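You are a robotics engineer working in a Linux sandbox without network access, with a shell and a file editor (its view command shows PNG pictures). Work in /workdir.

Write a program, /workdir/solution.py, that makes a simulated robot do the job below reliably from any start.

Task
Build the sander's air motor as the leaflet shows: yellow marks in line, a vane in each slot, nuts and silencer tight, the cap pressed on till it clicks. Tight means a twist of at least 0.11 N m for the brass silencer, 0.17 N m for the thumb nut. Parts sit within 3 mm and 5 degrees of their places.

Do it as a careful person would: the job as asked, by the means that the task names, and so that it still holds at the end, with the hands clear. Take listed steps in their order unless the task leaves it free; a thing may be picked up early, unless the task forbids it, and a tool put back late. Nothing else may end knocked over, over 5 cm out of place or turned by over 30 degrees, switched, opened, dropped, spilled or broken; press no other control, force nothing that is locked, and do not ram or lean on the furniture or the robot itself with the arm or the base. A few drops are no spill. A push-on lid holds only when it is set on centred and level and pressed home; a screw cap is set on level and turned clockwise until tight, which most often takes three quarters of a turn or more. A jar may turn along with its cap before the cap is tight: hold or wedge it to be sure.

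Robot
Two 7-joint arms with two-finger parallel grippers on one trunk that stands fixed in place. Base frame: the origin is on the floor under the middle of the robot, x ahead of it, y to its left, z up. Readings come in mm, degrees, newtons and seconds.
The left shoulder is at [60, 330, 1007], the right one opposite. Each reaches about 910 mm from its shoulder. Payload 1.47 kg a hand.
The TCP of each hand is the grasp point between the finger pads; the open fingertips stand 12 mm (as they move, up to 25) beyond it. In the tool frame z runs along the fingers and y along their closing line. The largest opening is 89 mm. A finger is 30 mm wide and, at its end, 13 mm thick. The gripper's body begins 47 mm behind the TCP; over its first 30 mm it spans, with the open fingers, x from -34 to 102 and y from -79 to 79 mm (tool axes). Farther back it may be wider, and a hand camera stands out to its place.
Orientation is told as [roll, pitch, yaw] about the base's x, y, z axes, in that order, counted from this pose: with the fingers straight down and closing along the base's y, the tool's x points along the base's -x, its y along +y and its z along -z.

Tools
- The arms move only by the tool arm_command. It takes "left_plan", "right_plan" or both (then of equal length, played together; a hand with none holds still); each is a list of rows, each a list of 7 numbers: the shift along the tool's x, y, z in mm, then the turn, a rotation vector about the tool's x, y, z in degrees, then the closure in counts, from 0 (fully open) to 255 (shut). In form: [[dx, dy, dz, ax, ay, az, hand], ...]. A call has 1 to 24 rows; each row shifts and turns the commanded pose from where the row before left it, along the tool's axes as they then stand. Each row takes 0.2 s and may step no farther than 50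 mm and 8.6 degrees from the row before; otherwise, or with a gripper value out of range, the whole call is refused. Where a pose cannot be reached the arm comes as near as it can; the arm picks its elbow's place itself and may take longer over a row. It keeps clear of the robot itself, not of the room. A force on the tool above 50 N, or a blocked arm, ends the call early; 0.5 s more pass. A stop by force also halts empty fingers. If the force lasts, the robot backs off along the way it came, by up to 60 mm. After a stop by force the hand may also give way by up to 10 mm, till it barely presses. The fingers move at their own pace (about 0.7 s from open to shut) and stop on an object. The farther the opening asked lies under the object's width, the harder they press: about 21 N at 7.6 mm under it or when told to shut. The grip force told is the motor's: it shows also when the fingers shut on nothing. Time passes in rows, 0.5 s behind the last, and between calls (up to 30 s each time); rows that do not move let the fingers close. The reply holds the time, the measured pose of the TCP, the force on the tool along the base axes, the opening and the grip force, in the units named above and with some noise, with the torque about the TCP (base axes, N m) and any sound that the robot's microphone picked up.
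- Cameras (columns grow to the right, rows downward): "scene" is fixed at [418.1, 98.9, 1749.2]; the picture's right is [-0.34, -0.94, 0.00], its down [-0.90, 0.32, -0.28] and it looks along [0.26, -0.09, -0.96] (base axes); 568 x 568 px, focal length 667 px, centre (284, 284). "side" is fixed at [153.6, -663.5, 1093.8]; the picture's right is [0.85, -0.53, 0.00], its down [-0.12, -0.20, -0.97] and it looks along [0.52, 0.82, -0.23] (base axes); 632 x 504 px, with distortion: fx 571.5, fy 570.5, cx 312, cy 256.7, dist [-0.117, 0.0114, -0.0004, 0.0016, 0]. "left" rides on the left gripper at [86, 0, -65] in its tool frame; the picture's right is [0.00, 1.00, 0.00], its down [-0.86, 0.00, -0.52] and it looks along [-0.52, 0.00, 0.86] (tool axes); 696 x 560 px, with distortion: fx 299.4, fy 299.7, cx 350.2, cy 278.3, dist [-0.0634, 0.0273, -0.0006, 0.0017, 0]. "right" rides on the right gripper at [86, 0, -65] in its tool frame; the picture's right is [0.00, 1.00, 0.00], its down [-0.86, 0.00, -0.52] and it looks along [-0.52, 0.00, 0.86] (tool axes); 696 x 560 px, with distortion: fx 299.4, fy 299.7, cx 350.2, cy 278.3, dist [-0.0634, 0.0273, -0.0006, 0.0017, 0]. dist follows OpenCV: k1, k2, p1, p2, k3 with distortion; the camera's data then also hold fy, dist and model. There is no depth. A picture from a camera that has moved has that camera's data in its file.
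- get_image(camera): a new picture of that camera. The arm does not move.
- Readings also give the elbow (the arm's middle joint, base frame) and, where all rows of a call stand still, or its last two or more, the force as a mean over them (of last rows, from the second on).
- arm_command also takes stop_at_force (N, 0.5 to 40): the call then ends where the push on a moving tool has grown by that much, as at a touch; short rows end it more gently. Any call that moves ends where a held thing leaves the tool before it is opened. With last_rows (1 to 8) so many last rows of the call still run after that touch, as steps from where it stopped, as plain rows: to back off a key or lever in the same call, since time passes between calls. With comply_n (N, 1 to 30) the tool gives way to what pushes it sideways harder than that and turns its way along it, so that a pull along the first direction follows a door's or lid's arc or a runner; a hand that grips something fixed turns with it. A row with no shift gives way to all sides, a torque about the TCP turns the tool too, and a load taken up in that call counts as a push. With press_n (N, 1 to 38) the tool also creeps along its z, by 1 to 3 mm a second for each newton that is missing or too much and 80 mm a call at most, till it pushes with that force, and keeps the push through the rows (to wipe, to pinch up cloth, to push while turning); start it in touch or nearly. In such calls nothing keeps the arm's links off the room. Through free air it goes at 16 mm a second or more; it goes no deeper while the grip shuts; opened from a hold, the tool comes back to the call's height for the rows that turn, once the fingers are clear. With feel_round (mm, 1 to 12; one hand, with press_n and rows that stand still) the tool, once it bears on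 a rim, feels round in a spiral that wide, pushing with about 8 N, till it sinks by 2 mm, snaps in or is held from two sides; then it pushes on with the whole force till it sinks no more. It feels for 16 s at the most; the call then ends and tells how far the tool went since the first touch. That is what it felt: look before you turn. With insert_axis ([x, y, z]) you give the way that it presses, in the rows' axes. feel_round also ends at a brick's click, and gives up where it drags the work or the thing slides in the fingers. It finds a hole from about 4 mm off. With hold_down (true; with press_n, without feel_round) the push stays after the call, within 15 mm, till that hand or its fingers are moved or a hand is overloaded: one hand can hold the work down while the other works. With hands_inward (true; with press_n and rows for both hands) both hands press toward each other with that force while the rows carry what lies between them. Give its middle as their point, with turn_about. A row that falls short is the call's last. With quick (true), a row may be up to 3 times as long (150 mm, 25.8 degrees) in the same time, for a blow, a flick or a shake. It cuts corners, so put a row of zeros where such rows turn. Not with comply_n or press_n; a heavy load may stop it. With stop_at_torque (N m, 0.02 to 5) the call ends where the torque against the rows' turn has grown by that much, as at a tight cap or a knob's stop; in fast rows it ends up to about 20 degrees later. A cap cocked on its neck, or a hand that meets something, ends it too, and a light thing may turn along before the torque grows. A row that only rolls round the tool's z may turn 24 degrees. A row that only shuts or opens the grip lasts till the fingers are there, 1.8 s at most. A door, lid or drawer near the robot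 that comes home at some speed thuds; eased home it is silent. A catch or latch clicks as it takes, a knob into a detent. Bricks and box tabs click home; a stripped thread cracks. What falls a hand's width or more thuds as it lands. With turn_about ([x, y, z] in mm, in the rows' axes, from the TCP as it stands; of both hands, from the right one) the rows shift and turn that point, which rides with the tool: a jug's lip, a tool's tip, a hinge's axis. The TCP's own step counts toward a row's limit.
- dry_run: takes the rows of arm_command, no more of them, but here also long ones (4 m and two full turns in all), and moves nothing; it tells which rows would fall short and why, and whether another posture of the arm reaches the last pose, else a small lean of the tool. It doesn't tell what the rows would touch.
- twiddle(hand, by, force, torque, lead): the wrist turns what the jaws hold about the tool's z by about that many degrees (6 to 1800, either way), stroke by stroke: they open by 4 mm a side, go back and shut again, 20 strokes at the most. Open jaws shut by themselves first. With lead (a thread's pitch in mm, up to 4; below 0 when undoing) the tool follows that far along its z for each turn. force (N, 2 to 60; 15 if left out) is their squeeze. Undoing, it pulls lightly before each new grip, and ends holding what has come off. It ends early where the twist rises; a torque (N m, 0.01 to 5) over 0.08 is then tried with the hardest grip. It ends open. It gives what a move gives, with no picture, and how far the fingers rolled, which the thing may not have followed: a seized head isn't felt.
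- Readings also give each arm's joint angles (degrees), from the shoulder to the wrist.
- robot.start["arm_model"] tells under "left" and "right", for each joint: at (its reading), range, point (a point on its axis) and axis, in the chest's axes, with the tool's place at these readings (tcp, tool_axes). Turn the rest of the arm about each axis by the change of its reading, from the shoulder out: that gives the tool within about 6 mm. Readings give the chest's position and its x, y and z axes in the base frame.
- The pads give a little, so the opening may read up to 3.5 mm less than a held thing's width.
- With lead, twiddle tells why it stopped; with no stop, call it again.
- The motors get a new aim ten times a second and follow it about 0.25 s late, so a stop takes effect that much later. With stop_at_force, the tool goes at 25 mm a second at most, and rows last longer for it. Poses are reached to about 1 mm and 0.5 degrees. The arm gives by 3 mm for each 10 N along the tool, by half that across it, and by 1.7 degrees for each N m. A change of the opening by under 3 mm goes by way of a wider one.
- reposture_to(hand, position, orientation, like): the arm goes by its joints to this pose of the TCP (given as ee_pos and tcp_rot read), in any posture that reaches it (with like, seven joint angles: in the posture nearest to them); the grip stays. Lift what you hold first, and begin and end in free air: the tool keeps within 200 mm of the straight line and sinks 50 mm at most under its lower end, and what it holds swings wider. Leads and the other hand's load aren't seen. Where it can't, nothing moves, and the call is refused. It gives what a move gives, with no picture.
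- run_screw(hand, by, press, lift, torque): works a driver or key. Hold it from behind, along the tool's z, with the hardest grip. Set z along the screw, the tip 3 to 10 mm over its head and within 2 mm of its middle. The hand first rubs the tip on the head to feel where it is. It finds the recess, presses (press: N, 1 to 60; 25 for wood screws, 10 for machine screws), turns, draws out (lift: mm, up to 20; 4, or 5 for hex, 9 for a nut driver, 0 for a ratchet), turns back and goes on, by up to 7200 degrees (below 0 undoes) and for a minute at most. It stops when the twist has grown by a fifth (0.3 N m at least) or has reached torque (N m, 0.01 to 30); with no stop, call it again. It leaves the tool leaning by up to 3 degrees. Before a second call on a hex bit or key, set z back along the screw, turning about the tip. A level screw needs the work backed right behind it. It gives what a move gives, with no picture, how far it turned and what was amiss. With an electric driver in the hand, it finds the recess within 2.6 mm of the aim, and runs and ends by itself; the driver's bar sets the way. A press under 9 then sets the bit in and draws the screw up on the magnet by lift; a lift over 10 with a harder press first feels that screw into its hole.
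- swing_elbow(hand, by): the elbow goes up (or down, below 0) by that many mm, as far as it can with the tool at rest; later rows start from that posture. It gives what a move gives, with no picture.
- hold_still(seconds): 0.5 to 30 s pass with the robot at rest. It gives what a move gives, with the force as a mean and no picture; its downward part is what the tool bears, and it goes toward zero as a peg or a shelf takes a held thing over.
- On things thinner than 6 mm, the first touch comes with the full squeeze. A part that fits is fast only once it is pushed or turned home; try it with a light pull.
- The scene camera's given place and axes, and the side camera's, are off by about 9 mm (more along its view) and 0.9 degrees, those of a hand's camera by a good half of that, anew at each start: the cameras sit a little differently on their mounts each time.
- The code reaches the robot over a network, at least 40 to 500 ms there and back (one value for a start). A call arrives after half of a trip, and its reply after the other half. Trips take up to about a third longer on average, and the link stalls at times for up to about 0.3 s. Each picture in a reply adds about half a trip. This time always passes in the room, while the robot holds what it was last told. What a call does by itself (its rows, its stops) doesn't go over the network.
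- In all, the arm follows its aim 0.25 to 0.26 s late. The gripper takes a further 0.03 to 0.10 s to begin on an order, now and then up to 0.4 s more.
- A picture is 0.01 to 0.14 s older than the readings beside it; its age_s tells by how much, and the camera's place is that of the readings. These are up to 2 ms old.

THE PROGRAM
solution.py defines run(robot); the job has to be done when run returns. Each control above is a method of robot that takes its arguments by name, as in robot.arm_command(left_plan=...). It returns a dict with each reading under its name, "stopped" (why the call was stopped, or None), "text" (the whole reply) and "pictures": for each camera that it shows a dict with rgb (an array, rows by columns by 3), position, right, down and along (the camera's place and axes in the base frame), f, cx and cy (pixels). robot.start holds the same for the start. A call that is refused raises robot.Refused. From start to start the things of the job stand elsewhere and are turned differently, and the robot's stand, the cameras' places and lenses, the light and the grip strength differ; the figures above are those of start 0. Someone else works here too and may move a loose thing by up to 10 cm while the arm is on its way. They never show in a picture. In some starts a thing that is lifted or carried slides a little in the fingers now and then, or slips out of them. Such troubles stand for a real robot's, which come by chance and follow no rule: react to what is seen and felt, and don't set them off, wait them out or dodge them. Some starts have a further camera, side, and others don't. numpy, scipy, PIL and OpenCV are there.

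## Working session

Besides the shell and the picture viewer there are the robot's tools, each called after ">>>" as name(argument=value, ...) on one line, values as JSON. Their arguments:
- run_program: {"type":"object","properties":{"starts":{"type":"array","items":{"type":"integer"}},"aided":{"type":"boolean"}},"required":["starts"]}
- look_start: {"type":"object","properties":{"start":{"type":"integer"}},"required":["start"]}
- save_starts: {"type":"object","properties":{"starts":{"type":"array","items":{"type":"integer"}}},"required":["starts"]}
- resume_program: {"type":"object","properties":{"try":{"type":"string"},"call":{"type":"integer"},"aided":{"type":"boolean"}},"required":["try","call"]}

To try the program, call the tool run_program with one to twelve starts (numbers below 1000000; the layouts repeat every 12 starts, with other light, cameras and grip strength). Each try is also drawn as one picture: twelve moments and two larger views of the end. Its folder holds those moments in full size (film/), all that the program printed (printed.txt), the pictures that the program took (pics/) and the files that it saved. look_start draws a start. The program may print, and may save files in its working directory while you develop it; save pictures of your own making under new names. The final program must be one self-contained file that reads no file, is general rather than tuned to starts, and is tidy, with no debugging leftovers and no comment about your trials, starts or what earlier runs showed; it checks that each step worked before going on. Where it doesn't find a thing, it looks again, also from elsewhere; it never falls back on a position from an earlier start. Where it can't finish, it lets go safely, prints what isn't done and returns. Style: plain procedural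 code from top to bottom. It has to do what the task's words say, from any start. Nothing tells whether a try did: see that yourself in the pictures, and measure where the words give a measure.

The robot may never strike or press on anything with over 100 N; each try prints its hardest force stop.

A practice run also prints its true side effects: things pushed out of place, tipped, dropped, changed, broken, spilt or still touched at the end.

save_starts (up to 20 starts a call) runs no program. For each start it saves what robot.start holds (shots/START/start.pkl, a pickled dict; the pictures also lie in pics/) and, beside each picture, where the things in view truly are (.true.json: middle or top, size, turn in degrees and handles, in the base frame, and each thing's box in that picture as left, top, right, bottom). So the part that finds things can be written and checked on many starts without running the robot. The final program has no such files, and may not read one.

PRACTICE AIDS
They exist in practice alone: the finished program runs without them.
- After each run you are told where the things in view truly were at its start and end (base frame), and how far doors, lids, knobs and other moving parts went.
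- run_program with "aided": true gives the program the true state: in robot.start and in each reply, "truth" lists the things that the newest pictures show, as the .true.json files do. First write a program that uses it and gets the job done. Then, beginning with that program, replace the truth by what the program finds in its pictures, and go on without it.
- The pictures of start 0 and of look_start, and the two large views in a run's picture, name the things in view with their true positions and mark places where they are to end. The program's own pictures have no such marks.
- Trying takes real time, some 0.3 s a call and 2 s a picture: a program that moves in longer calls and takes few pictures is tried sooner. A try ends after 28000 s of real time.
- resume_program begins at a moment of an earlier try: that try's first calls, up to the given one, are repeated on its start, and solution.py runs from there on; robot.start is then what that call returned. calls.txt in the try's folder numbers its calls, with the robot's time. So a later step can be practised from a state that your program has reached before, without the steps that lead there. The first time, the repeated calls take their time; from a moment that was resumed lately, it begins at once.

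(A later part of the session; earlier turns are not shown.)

```bash
cd /workdir && cat src/a_head.py src/b_spot.py src/c_fit.py
```

```text
"""Builds the sander's air motor: bearing, rotor, cylinder, five vanes, end plate,
bearing, two thumb nuts, dust cap and silencer, in the leaflet's order.

Lengths are in mm, angles in degrees, forces in N. A pose is a 4 x 4 matrix. A part's
own frame has its origin in the middle of its foot and z up.
"""
import cv2
import numpy as np
from scipy.spatial.transform import Rotation

HANDS = ("left", "right")
OTHER = {"left": "right", "right": "left"}
SIDE = {"left": 1, "right": -1}

# The housing's frame lies in its top face, on the motor's axis; the yellow mark is at -x.
BENCH_Z = 740.0
HOUSING_HEIGHT = 38.0
STUD_Y = (45.0, -45.0)
STUD_TOP = 51.0
PORT_Y = -93.8
VANE_PITCH = 38.3
VANE_RADIUS = 13.7

# What the program knows about the robot and the room; filled in as it goes.
state = {}


class Trouble(Exception):
    """A step could not be done."""


# ---------------------------------------------------------------- poses

def pose(place=(0, 0, 0), turn=(0, 0, 0)):
    """The pose with this origin and this rotation vector."""
    result = np.eye(4)
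    result[:3, :3] = Rotation.from_rotvec(turn, degrees=True).as_matrix()
    result[:3, 3] = place
    return result


def upright(place, yaw=0.0):
    return pose(place, (0, 0, yaw))


def raised(frame, height):
    return pose((0, 0, height)) @ frame


def inverse(frame):
    return np.linalg.inv(frame)


def carry(frame, points):
    """Points of a frame, told in the frame that it stands in."""
    return np.asarray(points, float) @ frame[:3, :3].T + frame[:3, 3]


def turn_of(frame):
    return Rotation.from_matrix(frame[:3, :3]).as_rotvec(degrees=True)


def yaw_of(frame):
    return np.degrees(np.arctan2(frame[1, 0] - frame[0, 1], frame[0, 0] + frame[1, 1]))


def tilt_of(frame):
    return np.degrees(np.arccos(np.clip(frame[2, 2], -1, 1)))


def gap(a, b):
    """The distance between two poses, seen from above."""
    return np.linalg.norm(a[:2, 3] - b[:2, 3])


def wrap(angle, period=360.0):
    return (angle + period / 2) % period - period / 2


FINGERS_DOWN = pose(turn=(0, 180, 0))


# ---------------------------------------------------------------- pictures

def camera_pose(picture):
    result = np.eye(4)
    result[:3] = np.transpose([picture[key] for key in ("right", "down", "along", "position")])
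    result[:3, :3] = Rotation.from_matrix(result[:3, :3]).as_matrix()
    return result


def pixels(view, points):
    """Where points of the base frame lie in a view."""
    local = (points - view["eye"][:3, 3]) @ view["eye"][:3, :3]
    depth = np.maximum(local[..., 2], 1.0)
    x, y = np.clip(local[..., 0] / depth, -2, 2), np.clip(local[..., 1] / depth, -2, 2)
    k1, k2, p1, p2, k3 = view.get("dist", np.zeros(5))
    r = x * x + y * y
    scale = 1 + r * (k1 + r * (k2 + r * k3))
    u = x * scale + 2 * p1 * x * y + p2 * (r + 2 * x * x)
    v = y * scale + 2 * p2 * x * y + p1 * (r + 2 * y * y)
    return np.stack([view["f"] * u + view["cx"], view.get("fy", view["f"]) * v + view["cy"]], -1)


def colours(view, places, method=cv2.INTER_LINEAR):
    """A view's colours at a two-dimensional array of pixel places."""
    return cv2.remap(view["image"], places.astype(np.float32), None, method)


def from_above(view, xs, ys, z):
    """The level plane at height z as a view shows it; rows run along x, columns along y."""
    x, y = np.meshgrid(xs, ys, indexing="ij")
    return colours(view, pixels(view, np.stack([x, y, np.full_like(x, z)], -1)))


def white_balance(view):
    """Channel gains that give the bench mat, which fills most of a view, its true green."""
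    found = from_above(view, np.arange(500, 850, 5.0), np.arange(-350, 350, 5.0), BENCH_Z).reshape(-1, 3)
    found = found[found.sum(1) > 120]
    return (np.array([102, 120, 106.5]) / np.median(found, 0)).astype(np.float32)


def ramp(value, zero, one):
    return np.clip((value - zero) / (one - zero), 0, 1)


def materials(image):
    """How much each pixel looks like each material, from 0 to 1."""
    level = np.log(np.maximum(image, 0) + 6)
    red, blue = level[..., 0] - level[..., 1], level[..., 2] - level[..., 1]
    light = level.mean(-1) - np.log(115.0)
    seen = ramp(light, -2.4, -1.8)
    grey = ramp(np.hypot(red, blue + 0.01), 0.14, 0.07)
    return {
        "mat": ramp(np.hypot(red + 0.16, blue + 0.11), 0.14, 0.07) * ramp(light, -1.2, -0.8),
        "grey": grey * ramp(light, -0.9, -0.5),
        "white": grey * ramp(light, -0.2, 0.1),
        "dark": ramp(light, -0.15, -0.5) * ramp(np.hypot(red, blue), 0.5, 0.3) * ramp(light, -2.9, -2.7),
        "red": ramp(red, 0.5, 0.75) * ramp(blue, -0.45, -0.3) * seen,
        "reddish": ramp(red, 0.02, 0.2) * ramp(red + 0.8 * blue, -0.02, 0.1) * seen,
        "brown": ramp(red, 0.08, 0.25) * ramp(blue, 0.02, -0.08) * seen,
        "brass": ramp(blue, -0.25, -0.45) * ramp(red, 0.7, 0.5) * ramp(red, -0.05, 0.05) * seen,
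        "blue": ramp(blue, 0.2, 0.4) * seen,
    }


# ---------------------------------------------------------------- finding things by colour

def circle(radius, centre=(0, 0), count=24):
    angle = np.arange(count) * 2 * np.pi / count
    return np.stack([np.cos(angle), np.sin(angle)], 1) * radius + centre


def disc(radius, centre=(0, 0)):
    return np.vstack([circle(radius, centre, 12), circle(radius / 2, centre, 6)])


def box(half_x, half_y, centre=(0, 0), count=10):
    s = np.linspace(-1, 1, count)
    one = np.ones(count)
    sides = [(s, one), (s, -one), (one, s), (-one, s)]
    return np.vstack([np.stack(side, 1) for side in sides]) * (half_x, half_y) + centre


def flange(grow=0.0):
    """Points and outward normals round the outline of the cylinder and the end plate."""
    slope = np.degrees(np.arcsin((29.35 - 9.85) / 45))
    points, normals = [], []
    for angle, share in [(7, 0), (19, 0), (45, 1), (75, 1)] + [(slope, s) for s in np.arange(0.08, 1, 0.14)]:
        normal = np.array([np.cos(np.radians(angle)), np.sin(np.radians(angle))])
        point = normal * (29.35 - 19.5 * share + grow) + (0, 45 * share)
        for mirror in ((1, 1), (-1, 1), (1, -1), (-1, -1)):
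            points.append(point * mirror)
            normals.append(normal * mirror)
    return np.array(points), np.array(normals)


def pattern(kind):
    """A thing seen from above: its height, its period in yaw and its patches of material."""
    if kind == "bearing":
        return 10, 0, [("reddish", circle(11)), ("mat", circle(22)), ("not red", disc(4))]
    if kind == "cap":
        return 13, 0, [("red", disc(19)), ("mat", circle(29))]
    if kind == "nut":
        return 15, 0, [("brass", disc(9)[:12]), ("mat", circle(19))]
    if kind == "cylinder":
        return 32, 360, [("blue", flange(-3)[0]), ("not blue", flange(7)[0]),
                         ("marked", disc(2, (-25.5, 0)))]
    if kind == "plate":
        return 10, 180, [("grey", flange(-3)[0]), ("mat", flange(6)[0])]
    if kind == "housing":
        return HOUSING_HEIGHT, 360, [("dark", box(29, 81, (0, -26))), ("not dark", box(42, 96, (0, -26))),
                                     ("marked", disc(2, (-32, 0)))]
    if kind == "vane block":
        return 20, 180, [("white", box(19, 95, count=20)), ("mat", box(31, 107, count=20))]
    return 32, 360, [("grey", box(27, 55)), ("not white", box(40, 68)), ("brass", disc(7, (0, -34)))]


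def spot(view, kind, near=None, within=600.0, count=1):
    """The best matches for a thing in a view, as (score, pose), the best one first."""
    height, period, patches = pattern(kind)
    step, rim = 1.5, 90
    low, high = np.array([440.0, -480.0]), np.array([1000.0, 480.0])
    if near is not None:
        low, high = near[:2, 3] - within, near[:2, 3] + within
    xs, ys = (np.arange(a - rim * step, b + rim * step, step) for a, b in zip(low, high))
    maps = materials(from_above(view, xs, ys, state["bench"] + height))
    maps["marked"] = 0.3 + 0.7 * maps["brass"]
    layers = [1 - maps[name[4:]] if name.startswith("not ") else maps[name] for name, _ in patches]
    layers = [cv2.GaussianBlur(layer, (0, 0), 0.7).ravel() for layer in layers]

    def best_of(rows, columns, yaws):
        scores = np.ones((len(rows), len(yaws)))
        for index, yaw in enumerate(yaws):
            live = np.arange(len(rows))
            for layer, (_, points) in zip(layers, patches):
                cells = np.rint(points @ upright((0, 0, 0), yaw)[:2, :2].T / step).astype(int)
                places = (rows * len(ys) + columns)[live, None] + cells @ (len(ys), 1)
                scores[live, index] *= layer[places].mean(1)
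                live = live[scores[live, index] > 0.25]
        return scores.max(1), yaws[scores.argmax(1)]

    stride = 3 if period else 1
    rows, columns = (a.ravel() for a in np.mgrid[rim:len(xs) - rim:stride, rim:len(ys) - rim:stride])
    promise = cv2.blur(layers[0].reshape(len(xs), -1), (25, 25))[rows, columns] + 1e-6
    keep = promise >= min(0.05, promise.max())
    rows, columns = rows[keep], columns[keep]
    scores, yaws = best_of(rows, columns, np.arange(0, max(period, 1), 7.5))
    scores[scores <= 0.25] = 0
    found = []
    for _ in range(count):
        at = scores.argmax()
        near_rows, near_columns = (a.ravel() for a in np.mgrid[-4:5, -4:5])
        near_rows = np.clip(near_rows + rows[at], rim, len(xs) - rim - 1)
        near_columns = np.clip(near_columns + columns[at], rim, len(ys) - rim - 1)
        fine, fine_yaws = best_of(near_rows, near_columns, yaws[at] + np.arange(-9, 10, 1.5) * (period > 0))
        top = fine >= 0.97 * fine.max()
        place = (xs[near_rows[top]].mean(), ys[near_columns[top]].mean(), state["bench"])
        found.append((fine.max() * (scores[at] > 0), upright(place, wrap(fine_yaws[top].mean(), period or 1))))
        scores[np.hypot(rows - rows[at], columns - columns[at]) * step < 24] = 0
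    return sorted(found, key=lambda match: -match[0])


# ---------------------------------------------------------------- measuring things by their edges

# An edge sample is a row of twelve numbers: its place, its direction, the way out of the
# thing, and the colour weights that are higher inside than outside (zeros: any contrast).
DARK, BRIGHT, ANY = (-0.33, -0.33, -0.33), (0.33, 0.33, 0.33), (0, 0, 0)
RED, NOT_RED, BRASS = (1, -0.7, -0.3), (-1, 0.7, 0.3), (0.9, 0.1, -1)
BLUE, NOT_GREEN = (-0.4, -0.6, 1), (1.2, -1.4, 0.5)


def samples(places, along, out, colour):
    return np.hstack([np.broadcast_to(part, np.shape(places)) for part in (places, along, out, colour)])


def rim(points, normals, z, colour, eye=None, low=None):
    """A level edge. With an eye, the side facing it is left out or, with low, drawn at that height."""
    edges = samples(np.c_[points, np.full(len(points), z)], np.c_[normals[:, ::-1] * (-1, 1), 0 * points[:, 0]],
                    np.c_[normals, 0 * points[:, 0]], colour)
    if eye is None:
        return edges
    facing = ((eye[:2] - points) * normals).sum(1) > 0
    if low is None:
        return edges[~facing]
    edges[facing, 2] = low
    return edges


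def ring(radius, z, colour, centre=(0, 0), count=32, eye=None, low=None):
    return rim(circle(radius, centre, count), circle(1, count=count), z, colour, eye, low)


def oblong(half, z, colour, centre=(0, 0), corner=0.0, counts=(4, 4), eye=None, low=None):
    points, normals = [], []
    for axis in (0, 1):
        for sign in (1, -1):
            normal = sign * np.eye(2)[axis]
            for s in np.linspace(-1, 1, counts[axis]):
                points.append(normal * half + abs(normal[::-1]) * s * (half[1 - axis] - corner) + centre)
                normals.append(normal)
    return rim(np.array(points), np.array(normals), z, colour, eye, low)


def flanks(bottom, top, colour, eye, count=7):
    """The two outlines of a cone between two (radius, height) pairs."""
    slope = (top[0] - bottom[0]) / (top[1] - bottom[1])
    cosine = (bottom[0] + slope * (eye[2] - bottom[1])) / np.linalg.norm(eye[:2])
    edges = [np.zeros((0, 12))]
    for sign in (1, -1) if abs(cosine) < 0.55 else ():
        angle = np.arctan2(eye[1], eye[0]) + sign * np.arccos(cosine)
        out = np.array([np.cos(angle), np.sin(angle), 0])
        a, b = (out * radius + (0, 0, z) for radius, z in (bottom, top))
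        edges.append(samples(np.linspace(a, b, count), (b - a) / np.linalg.norm(b - a), out, colour))
    return np.vstack(edges)


def moved(frame, edges):
    turn = frame[:3, :3].T
    return np.hstack([carry(frame, edges[:, :3]), edges[:, 3:6] @ turn, edges[:, 6:9] @ turn, edges[:, 9:]])


def sight_at(edges, eye, z):
    """Where the lines of sight to edge samples cross the height z."""
    share = (z - edges[:, 2:3]) / (eye[2] - edges[:, 2:3])
    return edges[:, :2] + (eye[:2] - edges[:, :2]) * share


def outline(kind, eye):
    """The edges of a thing that show from an eye, both in the thing's frame."""
    if kind == "housing":
        base = [oblong((49.35, 107.2), -27.3, BRIGHT, (0, -26), 8, (20, 10), eye, -29.2)]
        base += [ring(2.0, -23.2, DARK, (x, y - 26), 8) for x in (-40.9, 40.9) for y in (-99, 99)]
        base = np.vstack(base)
        base = base[(abs(sight_at(base, eye, 0) - (0, -26)) > (35.5, 87.5)).any(1)]
        parts = [base, oblong((33.8, 85.8), 0, DARK, (0, -26), 12, (24, 12), eye),
                 ring(6.2, 0.2, DARK, (0, PORT_Y), 12),
                 oblong((2.2, 4.2), 0.7, BRASS, (-32, 0), 1, (4, 2), eye)]
    elif kind == "bearing":
        parts = [ring(13.05, 9.9, RED, count=40), ring(9.05, 9.9, NOT_RED)]
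    elif kind in ("rotor", "slots"):
        slot = oblong((6.3, 2.3), 53.3, DARK, (13.65, 0), 1.3, (2, 5))[2:]
        slots = np.vstack([moved(upright((0, 0, 0), 72 * k), slot) for k in range(5)])
        shaft = [np.linalg.norm(sight_at(slots, eye, z), axis=1) for z in (57, 62, 68)]
        parts = [slots[np.min(shaft, 0) > 7]]
        if kind == "rotor":
            parts += [ring(19.95, 53.2, ANY, eye=eye, low=22.3), flanks((19.95, 26), (19.95, 50), ANY, eye)]
        else:
            parts.append(ring(19.95, 53.2, BRIGHT, count=40)[np.arange(40) % 8 > 0])
    elif kind == "cylinder":
        parts = [rim(*flange(), 31.8, BLUE, eye, 1.0), ring(24.1, 31.9, DARK, (2.7, 0)),
                 oblong((2.9, 4.05), 32.1, BRASS, (-25.3, 0), 1, (3, 3), eye)]
        parts += [ring(4.2, 31.9, DARK, (0, y), 12) for y in STUD_Y]
    elif kind == "plate":
        parts = [rim(*flange(), 10.0, ANY, eye, 0.8), ring(16.7, 14.0, DARK, count=24, eye=eye)]
        parts += [ring(3.2, 10.0, DARK, (0, y), 12) for y in STUD_Y]
    elif kind == "nut":
        parts = [ring(12.0, 17.5, BRASS, eye=eye, low=7.0), ring(3.65, 18.0, DARK, count=12),
                 flanks((12.2, 8), (12.2, 16), BRASS, eye, 5)]
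    elif kind == "cap":
        parts = [ring(22.3, 12.8, RED, count=48, eye=eye, low=1.2), flanks((22.4, 2), (22.4, 11), RED, eye, 4)]
    elif kind == "silencer":
        foot = ring(11.1, 7.5, BRASS, count=24)
        parts = [ring(6.5, 40.6, BRASS, count=20, eye=eye), flanks((8.7, 27), (6.7, 39), BRASS, eye),
                 foot[((eye - foot[:, :3]) * foot[:, 6:9]).sum(1) > 0], flanks((11.3, 9), (11.3, 16), BRASS, eye, 4)]
    else:
        corners = np.array([(5.8, 1.6), (-5.8, 1.6), (-5.8, -1.6), (5.8, -1.6)])
        across = np.array([eye[1], -eye[0]]) / np.linalg.norm(eye[:2])
        parts = [oblong((5.8, 1.6), 31.2, RED, (0, 0), 0.7, (2, 6), eye)]
        for sign in (1, -1):
            corner = corners[(corners @ across * sign).argmax()]
            parts.append(samples(np.linspace([*corner, 14], [*corner, 29], 8), (0, 0, 1), [*across * sign, 0], RED))
    return np.vstack(parts)


def fingertip(opening):
    """How far the fingertips stand beyond the TCP."""
    return np.interp(opening, (0, 8, 19, 33, 47, 61, 75, 89), (24.5, 24.7, 25.3, 24.8, 23.4, 21.0, 17.0, 12.4))


def in_sight(view, points):
    """Which points lie in a view's picture and are not hidden by that hand."""
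    places = pixels(view, points)
    shown = ((places > 5) & (places < np.array(view["image"].shape[1::-1]) - 6)).all(1)
    if "tool" in view:
        to_tool = inverse(view["tool"])
        eye, local = carry(to_tool, view["eye"][:3, 3]), carry(to_tool, points)
        x, y, z = np.moveaxis(eye + (local - eye) * np.linspace(0.3, 1, 30)[:, None, None], -1, 0)
        fingers = (abs(x) < 16) & (abs(abs(y) - view["opening"] / 2 - 9) < 10) & (z < fingertip(view["opening"]) + 1)
        shown &= ~(fingers | (abs(x) < 36) & (z < -45)).any(0)
    return shown


def seen_edges(view, kind, frame):
    """A thing's visible edges in its own frame, with their places and outward normals in the picture."""
    edges = outline(kind, carry(inverse(frame), view["eye"][:3, 3]))
    edges = edges[in_sight(view, carry(frame, edges[:, :3]))]
    at = moved(frame, edges)
    places = pixels(view, at[:, :3])
    normals = (pixels(view, at[:, :3] + 0.05 * at[:, 3:6]) - places)[:, ::-1] * (1, -1)
    normals *= np.sign((normals * (pixels(view, at[:, :3] + 0.05 * at[:, 6:9]) - places)).sum(1))[:, None]
    return edges, places, normals / (np.linalg.norm(normals, axis=1)[:, None] + 1e-12)


def contrast(inside, outside, weights):
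    """The step in colour across edge samples, as a share of the brightness there."""
    step = inside - outside
    size = np.where(weights.any(-1), (step * weights).sum(-1), 0.45 * np.linalg.norm(step, axis=-1))
    return size / (np.maximum(inside, outside).mean(-1) + 40)


def search(view, kind, frame, guesses):
    """Of several poses near a frame, the one whose edges show best."""
    edges, _, normals = seen_edges(view, kind, frame)
    if len(edges) < 8:
        return frame
    soft = dict(view, image=cv2.GaussianBlur(view["image"], (0, 0), 1.0))
    guesses = np.array(guesses)
    places = pixels(view, edges[:, :3] @ guesses[:, :3, :3].transpose(0, 2, 1) + guesses[:, None, :3, 3])
    steps = contrast(colours(soft, places - 1.8 * normals), colours(soft, places + 1.8 * normals), edges[:, 9:])
    return guesses[np.tanh(steps / 0.15).sum(1).argmax()]


def match_edges(view, kind, frame, reach):
    """For each visible edge sample, the best edge within reach pixels across it."""
    edges, places, normals = seen_edges(view, kind, frame)
    if not len(edges):
        return edges[:, :3], places, normals, np.zeros(0, bool)
    offsets = np.arange(-reach - 1, reach + 1.01, 0.25)
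    line = places[:, None] + offsets[:, None] * normals[:, None]
    sideways = (normals[:, ::-1] * (1, -1))[:, None]
    profile = sum(colours(view, line + s * sideways, cv2.INTER_CUBIC) for s in (-1, 0, 1)) / 3
    level = profile.mean((1, 2))[:, None] + 40
    steps = profile[:, :-6] - profile[:, 6:]
    weights = edges[:, None, 9:]
    steps = np.where(weights.any(-1), (steps * weights).sum(-1), 0.45 * np.linalg.norm(steps, axis=-1)) / level
    offsets = offsets[3:-3]
    best = np.clip((steps * np.exp(-0.5 * (offsets / reach) ** 2)).argmax(1), 1, len(offsets) - 2)
    every = np.arange(len(best))
    for _ in range(4):
        best = np.clip(best + np.argmax([steps[every, best + k] for k in (-1, 0, 1)], 0) - 1, 1, len(offsets) - 2)
    before, peak, after = (steps[every, best + k] for k in (-1, 0, 1))
    shift = offsets[best] + 0.25 * np.clip((before - after) / (2 * (before - 2 * peak + after) - 1e-9), -1, 1)
    return edges[:, :3], places + normals * shift[:, None], normals, (peak >= np.maximum(before, after)) & (peak > 0.02)


def misfit(view, frame, matches):
    points, places, normals, good = matches
    return ((pixels(view, carry(frame, points)) - places) * normals).sum(1)[good]


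def robust_step(errors_at, values, spread, scale):
    """One outlier-proof Gauss-Newton step; the values are held toward zero by their spread."""
    errors = errors_at(values)
    slopes = np.transpose([(errors_at(values + 1e-3 * unit) - errors) * 1e3 for unit in np.eye(len(values))])
    pull = 1 / np.asarray(spread, float) ** 2
    step = np.zeros(len(values))
    for _ in range(8):
        weighted = slopes.T / (1 + ((errors + slopes @ step) / scale) ** 2)
        step = -np.linalg.solve(weighted @ slopes + np.diag(pull), weighted @ errors + pull * values)
    return values + step


def fit(view, kind, frame, spread, about=None, start=None, reaches=(5, 3, 2, 1.5)):
    """Refines a thing's pose on its edges. Spread tells how far it may shift along and turn about
    the axes of `about`. Gives the pose and the share of its edges that were found there."""
    about = frame if about is None else about
    rest = inverse(about) @ frame
    change = np.eye(4) if start is None else inverse(about) @ start @ inverse(rest)
    values = np.r_[change[:3, 3], turn_of(change)]

    def placed(v):
        return about @ pose(v[:3], v[3:]) @ rest

    for reach in reaches:
        matches = match_edges(view, kind, placed(values), reach)
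        if matches[3].sum() < 8:
            return frame, 0.0
        values = robust_step(lambda v: misfit(view, placed(v), matches), values, spread, max(0.4, reach / 4))
    return placed(values), (abs(misfit(view, placed(values), matches)) < 0.8).sum() / len(matches[3])


def shifts(frame, reach, step, yaws=(0,)):
    """Poses round a frame in the level plane."""
    spun = [frame @ upright((0, 0, 0), yaw) for yaw in yaws]
    grid = np.arange(-reach, reach + step / 2, step)
    guesses = np.repeat(np.array(spun)[None], len(grid) ** 2, 0)
    guesses[..., :2, 3] += np.array([(x, y) for x in grid for y in grid])[:, None]
    return guesses.reshape(-1, 4, 4)
```

```bash
cd /workdir && cat src/d_move.py src/e_grasp.py
```

```text
# ---------------------------------------------------------------- the arms

ARM_LENGTH = 640.0  # from shoulder to wrist, a little short of stretched


def command(name, **arguments):
    reply = getattr(state["robot"], name)(**arguments)
    if "time" in reply:
        state["reading"] = reply
    return reply


def tool(hand):
    """The measured pose of a hand."""
    result = pose(state["reading"][hand + "_ee_pos"])
    result[:3, :3] = Rotation.from_euler("xyz", state["reading"][hand + "_tcp_rot"], degrees=True).as_matrix()
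    return result @ FINGERS_DOWN


def opening(hand):
    return state["reading"][hand + "_grip_width"]


def force(hand):
    return np.array(state["reading"][hand + "_contact_force"], float)


def wrist_offset(hand, frame):
    """From the last joint to the shoulder, in the tool's axes."""
    return (state["shoulder"][hand] - frame[:3, 3]) @ frame[:3, :3] + (0, 0, 247)


def stretch(hand, frame):
    """The distance from shoulder to wrist that a pose needs."""
    x, y, z = wrist_offset(hand, frame)
    return np.hypot(np.hypot(x, y) - 76, z)


def roll(hand, frame):
    """About how far the last joint stands from its lower end at a pose, from 0 to 360."""
    x, y, _ = wrist_offset(hand, frame)
    return SIDE[hand] * np.degrees(np.arctan2(y, x)) % 360


def bearing_of(hand, frame):
    x, y = frame[:2, 3] - state["shoulder"][hand][:2]
    return np.degrees(np.arctan2(y, x))


def within_reach(hand, frame):
    """The pose, drawn toward the shoulder as far as the arm needs."""
    frame = frame.copy()
    way = state["shoulder"][hand][:2] - frame[:2, 3]
    for _ in range(100):
        if stretch(hand, frame) <= ARM_LENGTH + 4:
            break
        frame[:2, 3] += 2 * way / np.linalg.norm(way)
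    return frame


def hand_pose(place, yaw, lean=(0, 0, 0)):
    return pose(place, lean) @ upright((0, 0, 0), yaw) @ FINGERS_DOWN


def yaw_and_lean(frame):
    level = frame @ FINGERS_DOWN
    yaw = yaw_of(level)
    return yaw, turn_of(level @ upright((0, 0, 0), -yaw))


def line(hand, start, goal, step, turns=0):
    """Poses from start to goal, no farther apart than a row may be."""
    (yaw, lean), (end_yaw, end_lean) = yaw_and_lean(start), yaw_and_lean(goal)
    swing = wrap(end_yaw - yaw) + 360 * turns
    angle = np.hypot(swing, np.linalg.norm(end_lean - lean))
    count = int(np.ceil(max(np.linalg.norm(goal[:3, 3] - start[:3, 3]) / step, angle / 7.8, 1e-6)))
    return [within_reach(hand, hand_pose(start[:3, 3] + s * (goal[:3, 3] - start[:3, 3]), yaw + s * swing,
                                         lean + s * (end_lean - lean))) for s in np.arange(1, count + 1) / count]


def resume_aim(hand):
    """Takes up the commanded pose anew, from the measured one and the arm's give."""
    frame = tool(hand)
    push = force(hand) @ frame[:3, :3]
    state["aim"][hand] = frame @ pose(-push * (0.15, 0.15, 0.3) * (np.linalg.norm(push) > 2.5))


def follow(hand, poses, **options):
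    """Plays poses as rows. Tells why that was stopped, or None."""
    for first in range(0, len(poses), 24):
        rows = []
        for frame in poses[first:first + 24]:
            step = inverse(state["aim"][hand]) @ frame
            rows.append([*map(float, step[:3, 3]), *map(float, turn_of(step)), state["closure"][hand]])
            state["aim"][hand] = frame
        stopped = command("arm_command", **{hand + "_plan": rows}, **options)["stopped"]
        if stopped or "press_n" in options:
            resume_aim(hand)
            return stopped
    if np.linalg.norm(force(hand)) < 2.5:
        miss = inverse(state["aim"][hand]) @ tool(hand)
        share = 1.0 if np.linalg.norm(miss[:3, 3]) > 4 or np.linalg.norm(turn_of(miss)) > 2 else 0.2
        state["aim"][hand] = state["aim"][hand] @ pose(share * miss[:3, 3], share * turn_of(miss))
    return None


def move(hand, goal, step=20.0, **options):
    """A straight move that turns the hand the short way."""
    return follow(hand, line(hand, state["aim"][hand], goal, step), **options)


def descend(hand, goal, step, limit):
    """A move straight down that ends at a touch. Tells whether it did."""
    stopped = move(hand, goal, step, stop_at_force=limit)
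    if stopped and gap(tool(hand), goal) < 2:
        state["aim"][hand] = raised(goal, state["aim"][hand][2, 3] - goal[2, 3])
    return bool(stopped)


def lift(hand, height):
    move(hand, raised(state["aim"][hand], height), 10)


def ask_opening(hand, width):
    """Sets the opening that the fingers go to during the next rows."""
    state["closure"][hand] = int(np.clip(round((88.9 - width) / 0.35), 0, 255))


def set_fingers(hand, width):
    """Opens or shuts the fingers to a width, and waits for them."""
    ask_opening(hand, width)
    follow(hand, [state["aim"][hand]])


def hand_points(width):
    """Points on the fingers, the gripper's body and its camera, in the tool's frame."""
    tip, half = fingertip(width), width / 2
    levels = [(tip - back, 15, half, half + 13 + back / 6) for back in (0, 4, 8, 12, 16, 24, 32)]
    levels += [(tip - 50, 17, half, half + 30), (-47, 34, 0, half + 36), (-77, 34, 0, 79)]
    points = [(x, sign * y, z) for z, wide, inner, outer in levels for x in np.linspace(-wide, wide, 5)
              for y in np.linspace(inner, outer, 3) for sign in (1, -1)]
    points += [(x, y, z) for x in (50, 70, 86, 104) for y in (-22, 0, 22) for z in (-47, -80)]
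    return np.array(points)


def travel(hand, goal, width=None):
    """Goes up, across above everything on the bench, and down to a pose."""
    if width is not None:
        ask_opening(hand, width)
    points = hand_points(20)
    if hand in state["held"]:
        points = np.vstack([points, state["held"][hand][1][:3, 3]])
    goal = within_reach(hand, goal)
    for _ in range(3):
        start = state["aim"][hand]
        swing = (SIDE[hand] * (roll(hand, goal) - 180 - state["reading"][hand + "_joint angles"][6])
                 + wrap(bearing_of(hand, goal) - bearing_of(hand, start)))
        turns = round((swing - wrap(yaw_and_lean(goal)[0] - yaw_and_lean(start)[0])) / 360)
        ends = []
        for frame in (start, goal):
            lowest = carry(frame, points)[:, 2].min()
            ends.append(within_reach(hand, raised(frame, max(0, state["bench"] + 122 - lowest))))
        poses = line(hand, start, ends[0], 22) + line(hand, *ends, 40, turns) + line(hand, ends[1], goal, 22)
        stopped = follow(hand, poses)
        miss = inverse(goal) @ tool(hand)
        if np.linalg.norm(miss[:3, 3]) < 5 and np.linalg.norm(turn_of(miss)) < 2.5 or stopped:
            return stopped
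        resume_aim(hand)
    return "the arm fell short"


def park(hand):
    """Takes a hand out of the other one's way and out of the overhead camera's."""
    goal = hand_pose((400, SIDE[hand] * 470, 1000), SIDE[hand] * 120)
    if gap(state["aim"][hand], goal) > 20:
        travel(hand, goal)


# ---------------------------------------------------------------- the cameras

def make_view(camera, picture):
    view = dict(picture, eye=camera_pose(picture), image=picture["rgb"] * state["gains"][camera])
    if camera in HANDS:
        view["tool"] = view["eye"] @ inverse(state["told mount"][camera])
        view["opening"] = opening(camera)
    view["eye"] = view["eye"] @ state["mount error"][camera]
    return view


def look(camera):
    return make_view(camera, command("get_image", camera=camera)["pictures"][camera])


def begin(robot):
    start = robot.start
    state.update(robot=robot, reading=start, bench=BENCH_Z, gains={}, housing={}, things={}, taken=set(), held={},
                 closure={hand: 0 for hand in HANDS})
    state["mount error"] = {camera: np.eye(4) for camera in start["pictures"]}
    state["aim"] = {hand: tool(hand) for hand in HANDS}
    state["told mount"] = {hand: inverse(tool(hand)) @ camera_pose(start["pictures"][hand]) for hand in HANDS}
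    state["shoulder"] = {hand: np.add(start["chest position"], start["arm_model"][hand]["point"][0]) for hand in HANDS}
    for camera, picture in start["pictures"].items():
        view = dict(picture, eye=camera_pose(picture), image=picture["rgb"].astype(np.float32))
        state["gains"][camera] = white_balance(view)


def calibrate(hand, guess):
    """Looks at the fixed housing from all sides, to find it and to find how this hand's camera sits."""
    park(OTHER[hand])
    middle = carry(guess, (0, -26, 0))
    ahead = bearing_of(hand, pose(middle))
    views, matches = [], []
    for turned, tilt in ((300, 8), (230, 22), (160, 8), (90, 20), (25, 12)):
        lean = tilt * np.array([np.sin(np.radians(ahead)), -np.cos(np.radians(ahead)), 0])
        goal = hand_pose(middle + (0, 0, 105), ahead + SIDE[hand] * turned, lean)
        goal[:3, 3] -= 25 * goal[:3, 0] + 30 * goal[:3, 2] * (1, 1, 0)
        travel(hand, goal, 89)
        view = look(hand)
        rough = search(view, "housing", guess, shifts(guess, 36, 2.0, (-2, 0, 2)))
        guesses = np.vstack([shifts(raised(rough, z), 12, 1.5) for z in range(-18, 19, 3)])
        found, share = fit(view, "housing", search(view, "housing", rough, guesses), (5, 5, 5, 1, 1, 3), reaches=(7, 5, 3, 2))
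        print("cal", hand, found[:3, 3].round(1), round(share, 2))  # dbg
        if share > 0.5:
            views.append(view)
            matches.append(match_edges(view, "housing", found, 2))
    if len(views) < 3:
        raise Trouble("the housing could not be measured")

    def mounted(view, v):
        return dict(view, eye=view["eye"] @ pose(v[:3], v[3:6]))

    def housing(v):
        return guess @ pose(v[6:9], v[9:])

    def errors(v):
        return np.concatenate([misfit(mounted(view, v), housing(v), m) for view, m in zip(views, matches)])

    values = np.zeros(12)
    for scale in (30, 5, 1, 0.5, 0.4, 0.4):
        if scale < 0.5:
            matches = [match_edges(mounted(view, values), "housing", housing(values), 2) for view in views]
        values = robust_step(errors, values, (10, 10, 10, 1, 1, 1, 30, 30, 10, 0.02, 0.02, 5), scale)
    print("calibrated", hand, values.round(2), housing(values)[:3, 3].round(2), np.median(abs(errors(values))).round(3))  # dbg
    if np.median(abs(errors(values))) > 0.6:
        raise Trouble(f"the {hand} hand's camera could not be calibrated")
    state["mount error"][hand] = state["mount error"][hand] @ pose(values[:3], values[3:6])
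    state["housing"][hand] = upright(housing(values)[:3, 3] + (0, 0, 0.7), yaw_of(housing(values)))


# ---------------------------------------------------------------- choosing a grasp

# For each part: its width between the pads, the height on it that the pads reach down to,
# and the lowest that a fingertip's corner may come.
GRIPS = {
    "bearing": (32.0, 4.0, 2.0), "rotor": (40.0, 33.0, 27.0), "cylinder": (58.7, 12.0, 6.0),
    "vane": (3.6, 22.0, 18.0), "plate": (58.7, 2.5, 1.8), "nut": (24.4, 7.5, 3.0),
    "cap": (44.8, 4.0, 2.5), "silencer": (22.5, 10.5, 9.5),
}

# The room that things take: centre, half sizes of a core, rounding round it, and height.
BULK = {
    "bearing": [((0, 0), (0, 0), 16, 10)], "nut": [((0, 0), (0, 0), 12.5, 18)], "cap": [((0, 0), (0, 0), 22.5, 14)],
    "rotor": [((0, 0), (0, 0), 20, 53.5), ((0, 0), (0, 0), 6, 68)],
    "silencer": [((0, 0), (0, 0), 12, 18), ((0, 0), (0, 0), 9, 42)],
    "vane": [((0, 0), (6, 2), 0, 31)],
    "cylinder": [((0, 0), (0, 0), 29.5, 32), ((0, 0), (0, 22), 20, 32), ((0, 0), (0, 45), 10, 32)],
    "plate": [((0, 0), (0, 0), 29.5, 10), ((0, 0), (0, 22), 20, 10), ((0, 0), (0, 45), 10, 10), ((0, 0), (0, 0), 19.5, 15)],
    "vane block": [((0, 0), (24, 100), 0, 20)], "rotor block": [((0, 0), (32, 60), 0, 32)],
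    "housing": [((0, -26), (34, 86), 0, 0), ((0, -26), (49.5, 107.5), 0, -27)]
               + [((0, y), (0, 0), 3, STUD_TOP) for y in STUD_Y]
               + [((x, y - 26), (0, 0), 4.5, -23) for x in (-41, 41) for y in (-99, 99)],
}


def kind_of(name):
    return name.rstrip(" 12345")


def clearance(frames, width, without=()):
    """For each of some hand poses, its least distance from the bench, the things on it and
    the leaflet, which leans back from just behind the farthest parts."""
    frames = np.array(frames).reshape(-1, 4, 4)
    points = hand_points(width) @ frames[:, :3, :3].transpose(0, 2, 1) + frames[:, None, :3, 3]
    height = points[..., 2] - state["bench"]
    leaflet = np.maximum(815, frames[:, :1, 3] + 25 * frames[:, :1, 2] + 40) + 0.65 * height
    least = np.minimum(height + 10, leaflet - points[..., 0]).min(1).clip(None, 30)
    for name, frame in state["things"].items():
        if name in without or np.linalg.norm(frames[:, :2, 3] - frame[:2, 3], axis=1).min() > 220:
            continue
        local = carry(inverse(frame), points)
        for centre, half, rounding, top in BULK[kind_of(name)]:
            beside = np.linalg.norm(np.maximum(abs(local[..., :2] - centre) - half, 0), axis=-1) - rounding
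            least = np.minimum(least, np.maximum(beside, local[..., 2] - top).min(1))
    return least


def grip_pose(kind, yaw, tilt):
    """The hand's pose in a part's frame. The hand leans about the closing line only, so that the
    pads lie flat on the part; the part then sits nearer to the fingertips' lower corner. A vane
    is held by the pads' edge instead, which keeps the fingers off the rotor's shaft."""
    width, reach_down, lowest = GRIPS[kind]
    aside = -9.0 if kind == "vane" else np.clip(0.45 * tilt, -8, 8)
    drop = 15 * abs(np.sin(np.radians(tilt))) - aside * np.sin(np.radians(tilt))
    tip = upright((0, 0, max(reach_down, lowest + drop)), yaw) @ FINGERS_DOWN @ pose(turn=(0, tilt, 0))
    return tip @ pose((aside, 0, -fingertip(width)))


def grips_of(kind):
    """All the ways to hold a part."""
    yaws = {"vane": (0, 180), "cylinder": (90, 270, 78, 102, 258, 282)}
    yaws["plate"] = yaws["cylinder"]
    tilts = (6,) if kind == "vane" else range(-40, 45, 5)
    return [grip_pose(kind, yaw, tilt) for yaw in yaws.get(kind, range(0, 360, 15)) for tilt in tilts]


def strain(hand, frame):
    """How awkward a pose is for an arm; infinite where it cannot be held or left upward."""
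    length = max(stretch(hand, frame), stretch(hand, raised(frame, 20)))
    margin = 180 - abs(roll(hand, frame) - 180)
    if length > ARM_LENGTH or margin < 10:
        return np.inf
    return 0.5 * max(0, length - 622) + 0.3 * max(0, 30 - margin)


def roll_between(hand, a, b):
    return abs(roll(hand, a) - roll(hand, b))


def best_grasp(hand, name, targets):
    """The easiest way to take a part and to put it at one of the targets, as
    (cost, grip, target); the cost is infinite where there is none."""
    kind, part = kind_of(name), state["things"][name]
    width = GRIPS[kind][0]
    options = [(strain(hand, part @ grip) + 0.6 * tilt_of(grip @ FINGERS_DOWN)
                + 0.02 * roll_between(hand, part @ grip, state["aim"][hand]), grip) for grip in grips_of(kind)]
    options = [option for option in options if np.isfinite(option[0])]
    if options:
        room = clearance([part @ grip for _, grip in options], width + 14, [name])
        options = [(cost + 2 * max(0, 8 - free), grip) for (cost, grip), free in zip(options, room) if free > 1]
    best = (np.inf, None, None)
    for cost, grip in sorted(options, key=lambda option: option[0]):
        if cost >= best[0]:
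            break
        frames = np.array(targets) @ grip
        totals = cost + np.array([strain(hand, f) + 0.02 * roll_between(hand, f, part @ grip) for f in frames])
        usable = np.flatnonzero(totals < best[0])
        if len(usable):
            room = np.minimum(*(clearance(frames[usable], width + more, [name]) for more in (0, 8)))
            totals = np.where(room > 1.3, totals[usable] + np.maximum(0, 6 - room), np.inf)
            if totals.min() < best[0]:
                best = (totals.min(), grip, targets[usable[totals.argmin()]])
    return best


# ---------------------------------------------------------------- knowing where things are

LOOSE = {"bearing": 2, "rotor block": 1, "cylinder": 1, "vane block": 1, "plate": 1, "nut": 2, "cap": 1}
GOOD_SCORE = {"bearing": 0.5, "cap": 0.6, "nut": 0.5, "cylinder": 0.45, "plate": 0.68, "housing": 0.65,
              "vane block": 0.72, "rotor block": 0.72}


def note(name, frame):
    """Records where a thing is, and with a block where the parts in it are."""
    state["things"][name] = frame
    if name == "rotor block":
        contents = {"rotor": pose((0, 26, 10)), "silencer": pose((0, -34, 25))}
    elif name == "vane block":
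        contents = {f"vane {k + 1}": pose((0, (2 - k) * VANE_PITCH, 8)) for k in range(5)}
    else:
        contents = {}
    for part, place in contents.items():
        if part not in state["taken"]:
            state["things"][part] = frame @ place


def survey(view):
    """Finds the loose things in an overhead view."""
    for kind, count in LOOSE.items():
        found = [frame for score, frame in spot(view, kind, count=count) if score > GOOD_SCORE[kind]]
        for k, frame in enumerate(found):
            note(f"{kind} {k + 1}" if count > 1 else kind, frame)


def measure(view, kind, guess, reach=9.0):
    """A resting part's exact pose near a guess, and the share of its edges seen there."""
    yaws = {"rotor": np.arange(-36, 36, 4), "slots": np.arange(-36, 36, 3), "cylinder": np.arange(-8, 9, 2), "plate": np.arange(-8, 9, 2),
            "vane": (-4, 0, 4)}.get(kind, (0,))
    rough = search(view, kind, guess, shifts(guess, reach, 1.0, yaws))
    return fit(view, kind, rough, (3, 3, 0.03, 0.01, 0.01, 4 if len(yaws) > 1 else 0.01))


def measure_held(view, kind, held):
    """A held part's pose in the hand near an expected one, and the share of its edges seen there."""
    pads = view["tool"] @ pose((0, 0, fingertip(view["opening"]) - 4))
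    expected = view["tool"] @ held
    rest = inverse(pads) @ expected
    guesses = [pads @ pose((x, 0, z), (0, pitch, 0)) @ rest
               for pitch in (-8, 0, 8) for x in np.arange(-6, 7.0) for z in np.arange(-4, 9.0)]
    rough = search(view, kind, expected, guesses)
    found, share = fit(view, kind, expected, (2, 0.5, 1.5, 0.7, 3, 2), pads, rough)
    return inverse(view["tool"]) @ found, share
```

```bash
cd /workdir && cat src/f_handle.py src/g_steps.py dev/wrap.py dev/build.sh dev/off.py
```

```text
# ---------------------------------------------------------------- taking and placing

def spun(frame, period=15):
    return [frame @ upright((0, 0, 0), yaw) for yaw in range(0, 360, period)]


def choose_grasp(name, places, hands):
    """The best hand, its grip, and the place in the housing's frame that goes with it."""
    plans = {hand: best_grasp(hand, name, [state["housing"][hand] @ place for place in places]) for hand in hands}
    hand = min(plans, key=lambda h: plans[h][0])
    cost, grip, target = plans[hand]
    print("  plan", name, {h: round(p[0], 1) for h, p in plans.items()}, grip is not None and tilt_of(grip @ FINGERS_DOWN).round())  # dbg
    if grip is None:
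        raise Trouble(f"the {kind_of(name)} is out of reach")
    return hand, grip, inverse(state["housing"][hand]) @ target


def holding(hand):
    name, _ = state["held"][hand]
    return abs(opening(hand) - GRIPS[kind_of(name)][0] + 0.5) < 2.8


def fetch(name, places, hands=HANDS):
    """Takes a part in a way that suits one of the places. Gives the hand and that place."""
    kind = kind_of(name)
    width = GRIPS[kind][0]
    for _ in range(6):
        hand, grip, place = choose_grasp(name, places, hands)
        park(OTHER[hand])
        travel(hand, raised(state["things"][name] @ grip, 40), width + 30)
        part, share = measure(look(hand), kind, state["things"][name])
        show(f"  {name} seen {share:.2f}", part)  # dbg
        if share < 0.5:
            raise Trouble("not seen")
        state["things"][name] = part
        hand, grip, place = choose_grasp(name, places, [hand])
        goal = part @ grip
        if roll_between(hand, goal, state["aim"][hand]) > 25:
            travel(hand, raised(goal, 40))
        ask_opening(hand, width + 14)
        follow(hand, line(hand, state["aim"][hand], raised(goal, 40), 20) + [raised(goal, 30), raised(goal, 22)])
        if descend(hand, goal, 4, 6):
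            raise Trouble("touched")
        set_fingers(hand, 0)
        held = inverse(tool(hand)) @ part
        held[1, 3] = inverse(grip)[1, 3]
        if kind == "vane":
            held[:3, :3] = inverse(grip)[:3, :3]
        state["held"][hand] = (name, held)
        state["taken"].add(name)
        del state["things"][name]
        lift(hand, 30)
        if holding(hand):
            return hand, place
        raise Trouble("not held")


def carry_to(hand, seat, entry):
    """Brings the held part over its seat."""
    name, held = state["held"][hand]
    travel(hand, raised(seat @ inverse(held), entry + 7))
    view = look(hand)
    seen, share = measure_held(view, kind_of(name), held)
    show(f"  in hand {share:.2f} w {opening(hand)}", inverse(held) @ seen)  # dbg
    return view


NUDGES = [(0, 0), (0, 0), (0, 0.7), (0, -0.7), (0.8, 0), (-0.8, 0), (0, 0), (0.7, 1.2), (-0.7, -1.2), (-0.7, 1.2), (0.7, -1.2)]


def lower(hand, seat, entry, end, limit=7.0):
    """Lowers the held part from above its entry height to its end height, trying a little
    aside wherever it lands on an edge."""
    _, held = state["held"][hand]
    height = entry
    for nudge in NUDGES:
        goal = seat @ pose((*nudge, 0)) @ inverse(held)
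        move(hand, raised(goal, height + 2.5))
        touched = descend(hand, raised(goal, end), limit / 3, limit)
        height = (tool(hand) @ held)[2, 3] - seat[2, 3]
        show(f"  lower {nudge} {touched} F {force(hand)}", inverse(seat) @ tool(hand) @ held)  # dbg
        if not touched or height < max(end, 0) + 1.5:
            return
    raise Trouble("does not go in")


def let_go(hand, seat):
    name, _ = state["held"].pop(hand)
    set_fingers(hand, GRIPS[kind_of(name)][0] + 8)
    lift(hand, 30)
    state["things"][name] = seat


def press(hand, place, newtons):
    """Presses on a spot with the shut fingertips. Gives the height where they end, and the reply."""
    start = yaw_and_lean(state["aim"][hand])[0]
    frames = [hand_pose(place + (0, 0, fingertip(0)), yaw) for yaw in start + np.arange(0, 360, 15)]
    costs = [strain(hand, f) + 0.05 * roll_between(hand, f, state["aim"][hand]) for f in frames]
    goal = frames[np.argmin(costs + np.maximum(0, 6 - clearance(frames, 0)))]
    park(OTHER[hand])
    if gap(goal, state["aim"][hand]) < 15 and roll_between(hand, goal, state["aim"][hand]) < 20:
        set_fingers(hand, 0)
        move(hand, raised(goal, 12))
    else:
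        travel(hand, raised(goal, 12), 0)
    descend(hand, raised(goal, -3), 2, 4)
    print("  touch", tool(hand)[2, 3] - goal[2, 3])  # dbg
    follow(hand, [state["aim"][hand]] * 10, press_n=newtons)
    height, reply = tool(hand)[2, 3] - goal[2, 3], state["reading"]
    print("  pressed", height, force(hand)); told(reply)  # dbg
    move(hand, raised(goal, 35), 10)
    return height, reply

# ---------------------------------------------------------------- the steps

def fit_vane(name):
    hand = "right"
    housing = state["housing"][hand]
    slot = pose((14.1, 0, 0))
    places = [upright((0, 0, 14.5), 228) @ slot @ upright((0, 0, 0), yaw) for yaw in (0, 180)]
    state["things"]["rotor"] = housing @ pose((0, 0, -21.8))
    _, place = fetch(name, places, [hand])
    place = inverse(upright((0, 0, 14.5), 228)) @ place
    angle = 232 - (232 - state["slots"]) % 72
    view = carry_to(hand, housing @ upright((0, 0, 0), angle) @ place, 32)
    rotor, share = measure(view, "slots", housing @ upright((0, 0, -21.8), angle), 1)
    show(f"  rotor {share:.2f}", inverse(housing) @ rotor)  # dbg
    angle += wrap(yaw_of(inverse(housing) @ rotor) - angle, 72)
    middle = upright(np.r_[(rotor[:2, 3] + housing[:2, 3]) / 2, housing[2, 3]], yaw_of(housing))
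    lower(hand, middle @ upright((0, 0, 0), angle) @ place, 32, 14.5, 4)
    grip = inverse(state["held"][hand][1])
    follow(hand, [housing @ upright((0, 0, 14.5), a) @ place @ grip for a in np.linspace(angle, 156, 12)[1:]])
    print("  swung", force(hand))  # dbg
    let_go(hand, housing @ upright((0, 0, 0), 156) @ place)
    del state["things"][name]
    state["slots"] = 159

# ---- dev wrapper
import pickle, os, time as _time
np.set_printoptions(precision=2, suppress=True, linewidth=200)
_command, _look, _log = command, look, dict(n=0, t0=_time.time())
def command(name, **a):
    r = _command(name, **a); _log['n'] += 1
    if 'time' in r:
        h = a.get('hand') or ('left' if 'left_plan' in a else 'right' if 'right_plan' in a else _log.get('h', 'left')); _log['h'] = h
        o = {k: v for k, v in a.items() if not k.endswith('plan')}
        extra = [k + ':' + str(v) for k, v in r.items() if not k.startswith(('left', 'right', 'chest')) and k not in ('text', 'time', 'pictures', 'truth', 'stopped')]
        with open('trace.txt', 'a') as f:
            print(_log['n'], r['time'], name[:7], h[0], len(a.get(h + '_plan', [])), o or '', r[h + '_ee_pos'], r[h + '_tcp_rot'], 'F', r[h + '_contact_force'], 'T', r[h + '_wrist_torque'], 'w', r[h + '_grip_width'], r[h + '_gripper_force'], 'J7', r[h + '_joint angles'][6], r['stopped'] or '', *extra, file=f)
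    return r
def look(camera):
    v = _look(camera)
    pickle.dump({k: x for k, x in v.items() if k != 'image'} | dict(gains=state['gains'][camera], truth=None), open(f"v{_log['n']:04d}.pkl", 'wb'))
    return v
def save(tag):
    pickle.dump(({k: v for k, v in state.items() if k != 'robot'}, _log['n']), open(f'state_{tag}.pkl', 'wb'))
    print('SAVED', tag, 'call', _log['n'], 'sim', state['reading']['time'], 'real', round(_time.time() - _log['t0']))
def restore(robot, path):
    s, n = pickle.load(open(path, 'rb')); state.update(s); state['robot'] = robot; _log['n'] = n
    if 'time' in robot.start: state['reading'] = robot.start
def show(tag, T):
    print(tag, T[:3, 3].round(2), turn_of(T).round(1))
def start_up(robot, path):
    restore(robot, path); state.setdefault('taken', set()); state.setdefault('held', {})
def told(r):
    print('   |', ' | '.join(l for l in r['text'].split('\n') if not l.startswith(('left_', 'right_', 'chest'))), {k: v for k, v in r.items() if not k.startswith(('left', 'right', 'chest')) and k not in ('text', 'time', 'pictures', 'truth')})
#!/bin/bash
cd /workdir && cat src/[a-y]_*.py dev/wrap.py $1 > solution.py && python3 -m py_compile solution.py
import glob,pickle,sys,time
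exec(''.join(open(f).read() for f in sorted(glob.glob('/workdir/src/[a-y]_*.py'))))
np.set_printoptions(precision=2, suppress=True, linewidth=200)
def load(path): state.update(pickle.load(open(path,'rb'))[0])
def view(path):
    v=pickle.load(open(path,'rb')); v['image']=v['rgb']*v['gains']; return v
def crop(v,c,half,out=400,gamma=.7,kinds=()):
    u,w=pixels(v,np.array(c,float)); h=half*v['f']/np.linalg.norm(np.array(c)-v['eye'][:3,3]); s=out/(2*h)
    M=np.array([[-s,0,out/2+s*u],[0,-s,out/2+s*w]])
    im=cv2.warpAffine(v['rgb'],M,(out,out),flags=cv2.INTER_CUBIC)[...,::-1]; im=(255*(im/255.)**gamma).astype('u1').copy()
    for kind,T in kinds:
        m=match_edges(v,kind,T,1.5); P=pixels(v,carry(T,m[0]))
        for p,q,ok in zip(P,m[1],m[3]):
            cv2.circle(im,tuple((M@[*p,1]*16).astype(int)),16,(0,255,0) if ok and np.linalg.norm(p-q)<.8 else (255,0,255),-1,cv2.LINE_AA,4)
    return im
def pads(v): return carry(v['tool'],(0,0,25))
def tile(ims,n,path='/workdir/view/a.png'):
    ims=list(ims)
    while len(ims)%n: ims.append(np.zeros_like(ims[0]))
    cv2.imwrite(path,np.vstack([np.hstack(ims[i:i+n]) for i in range(0,len(ims),n)]))
```

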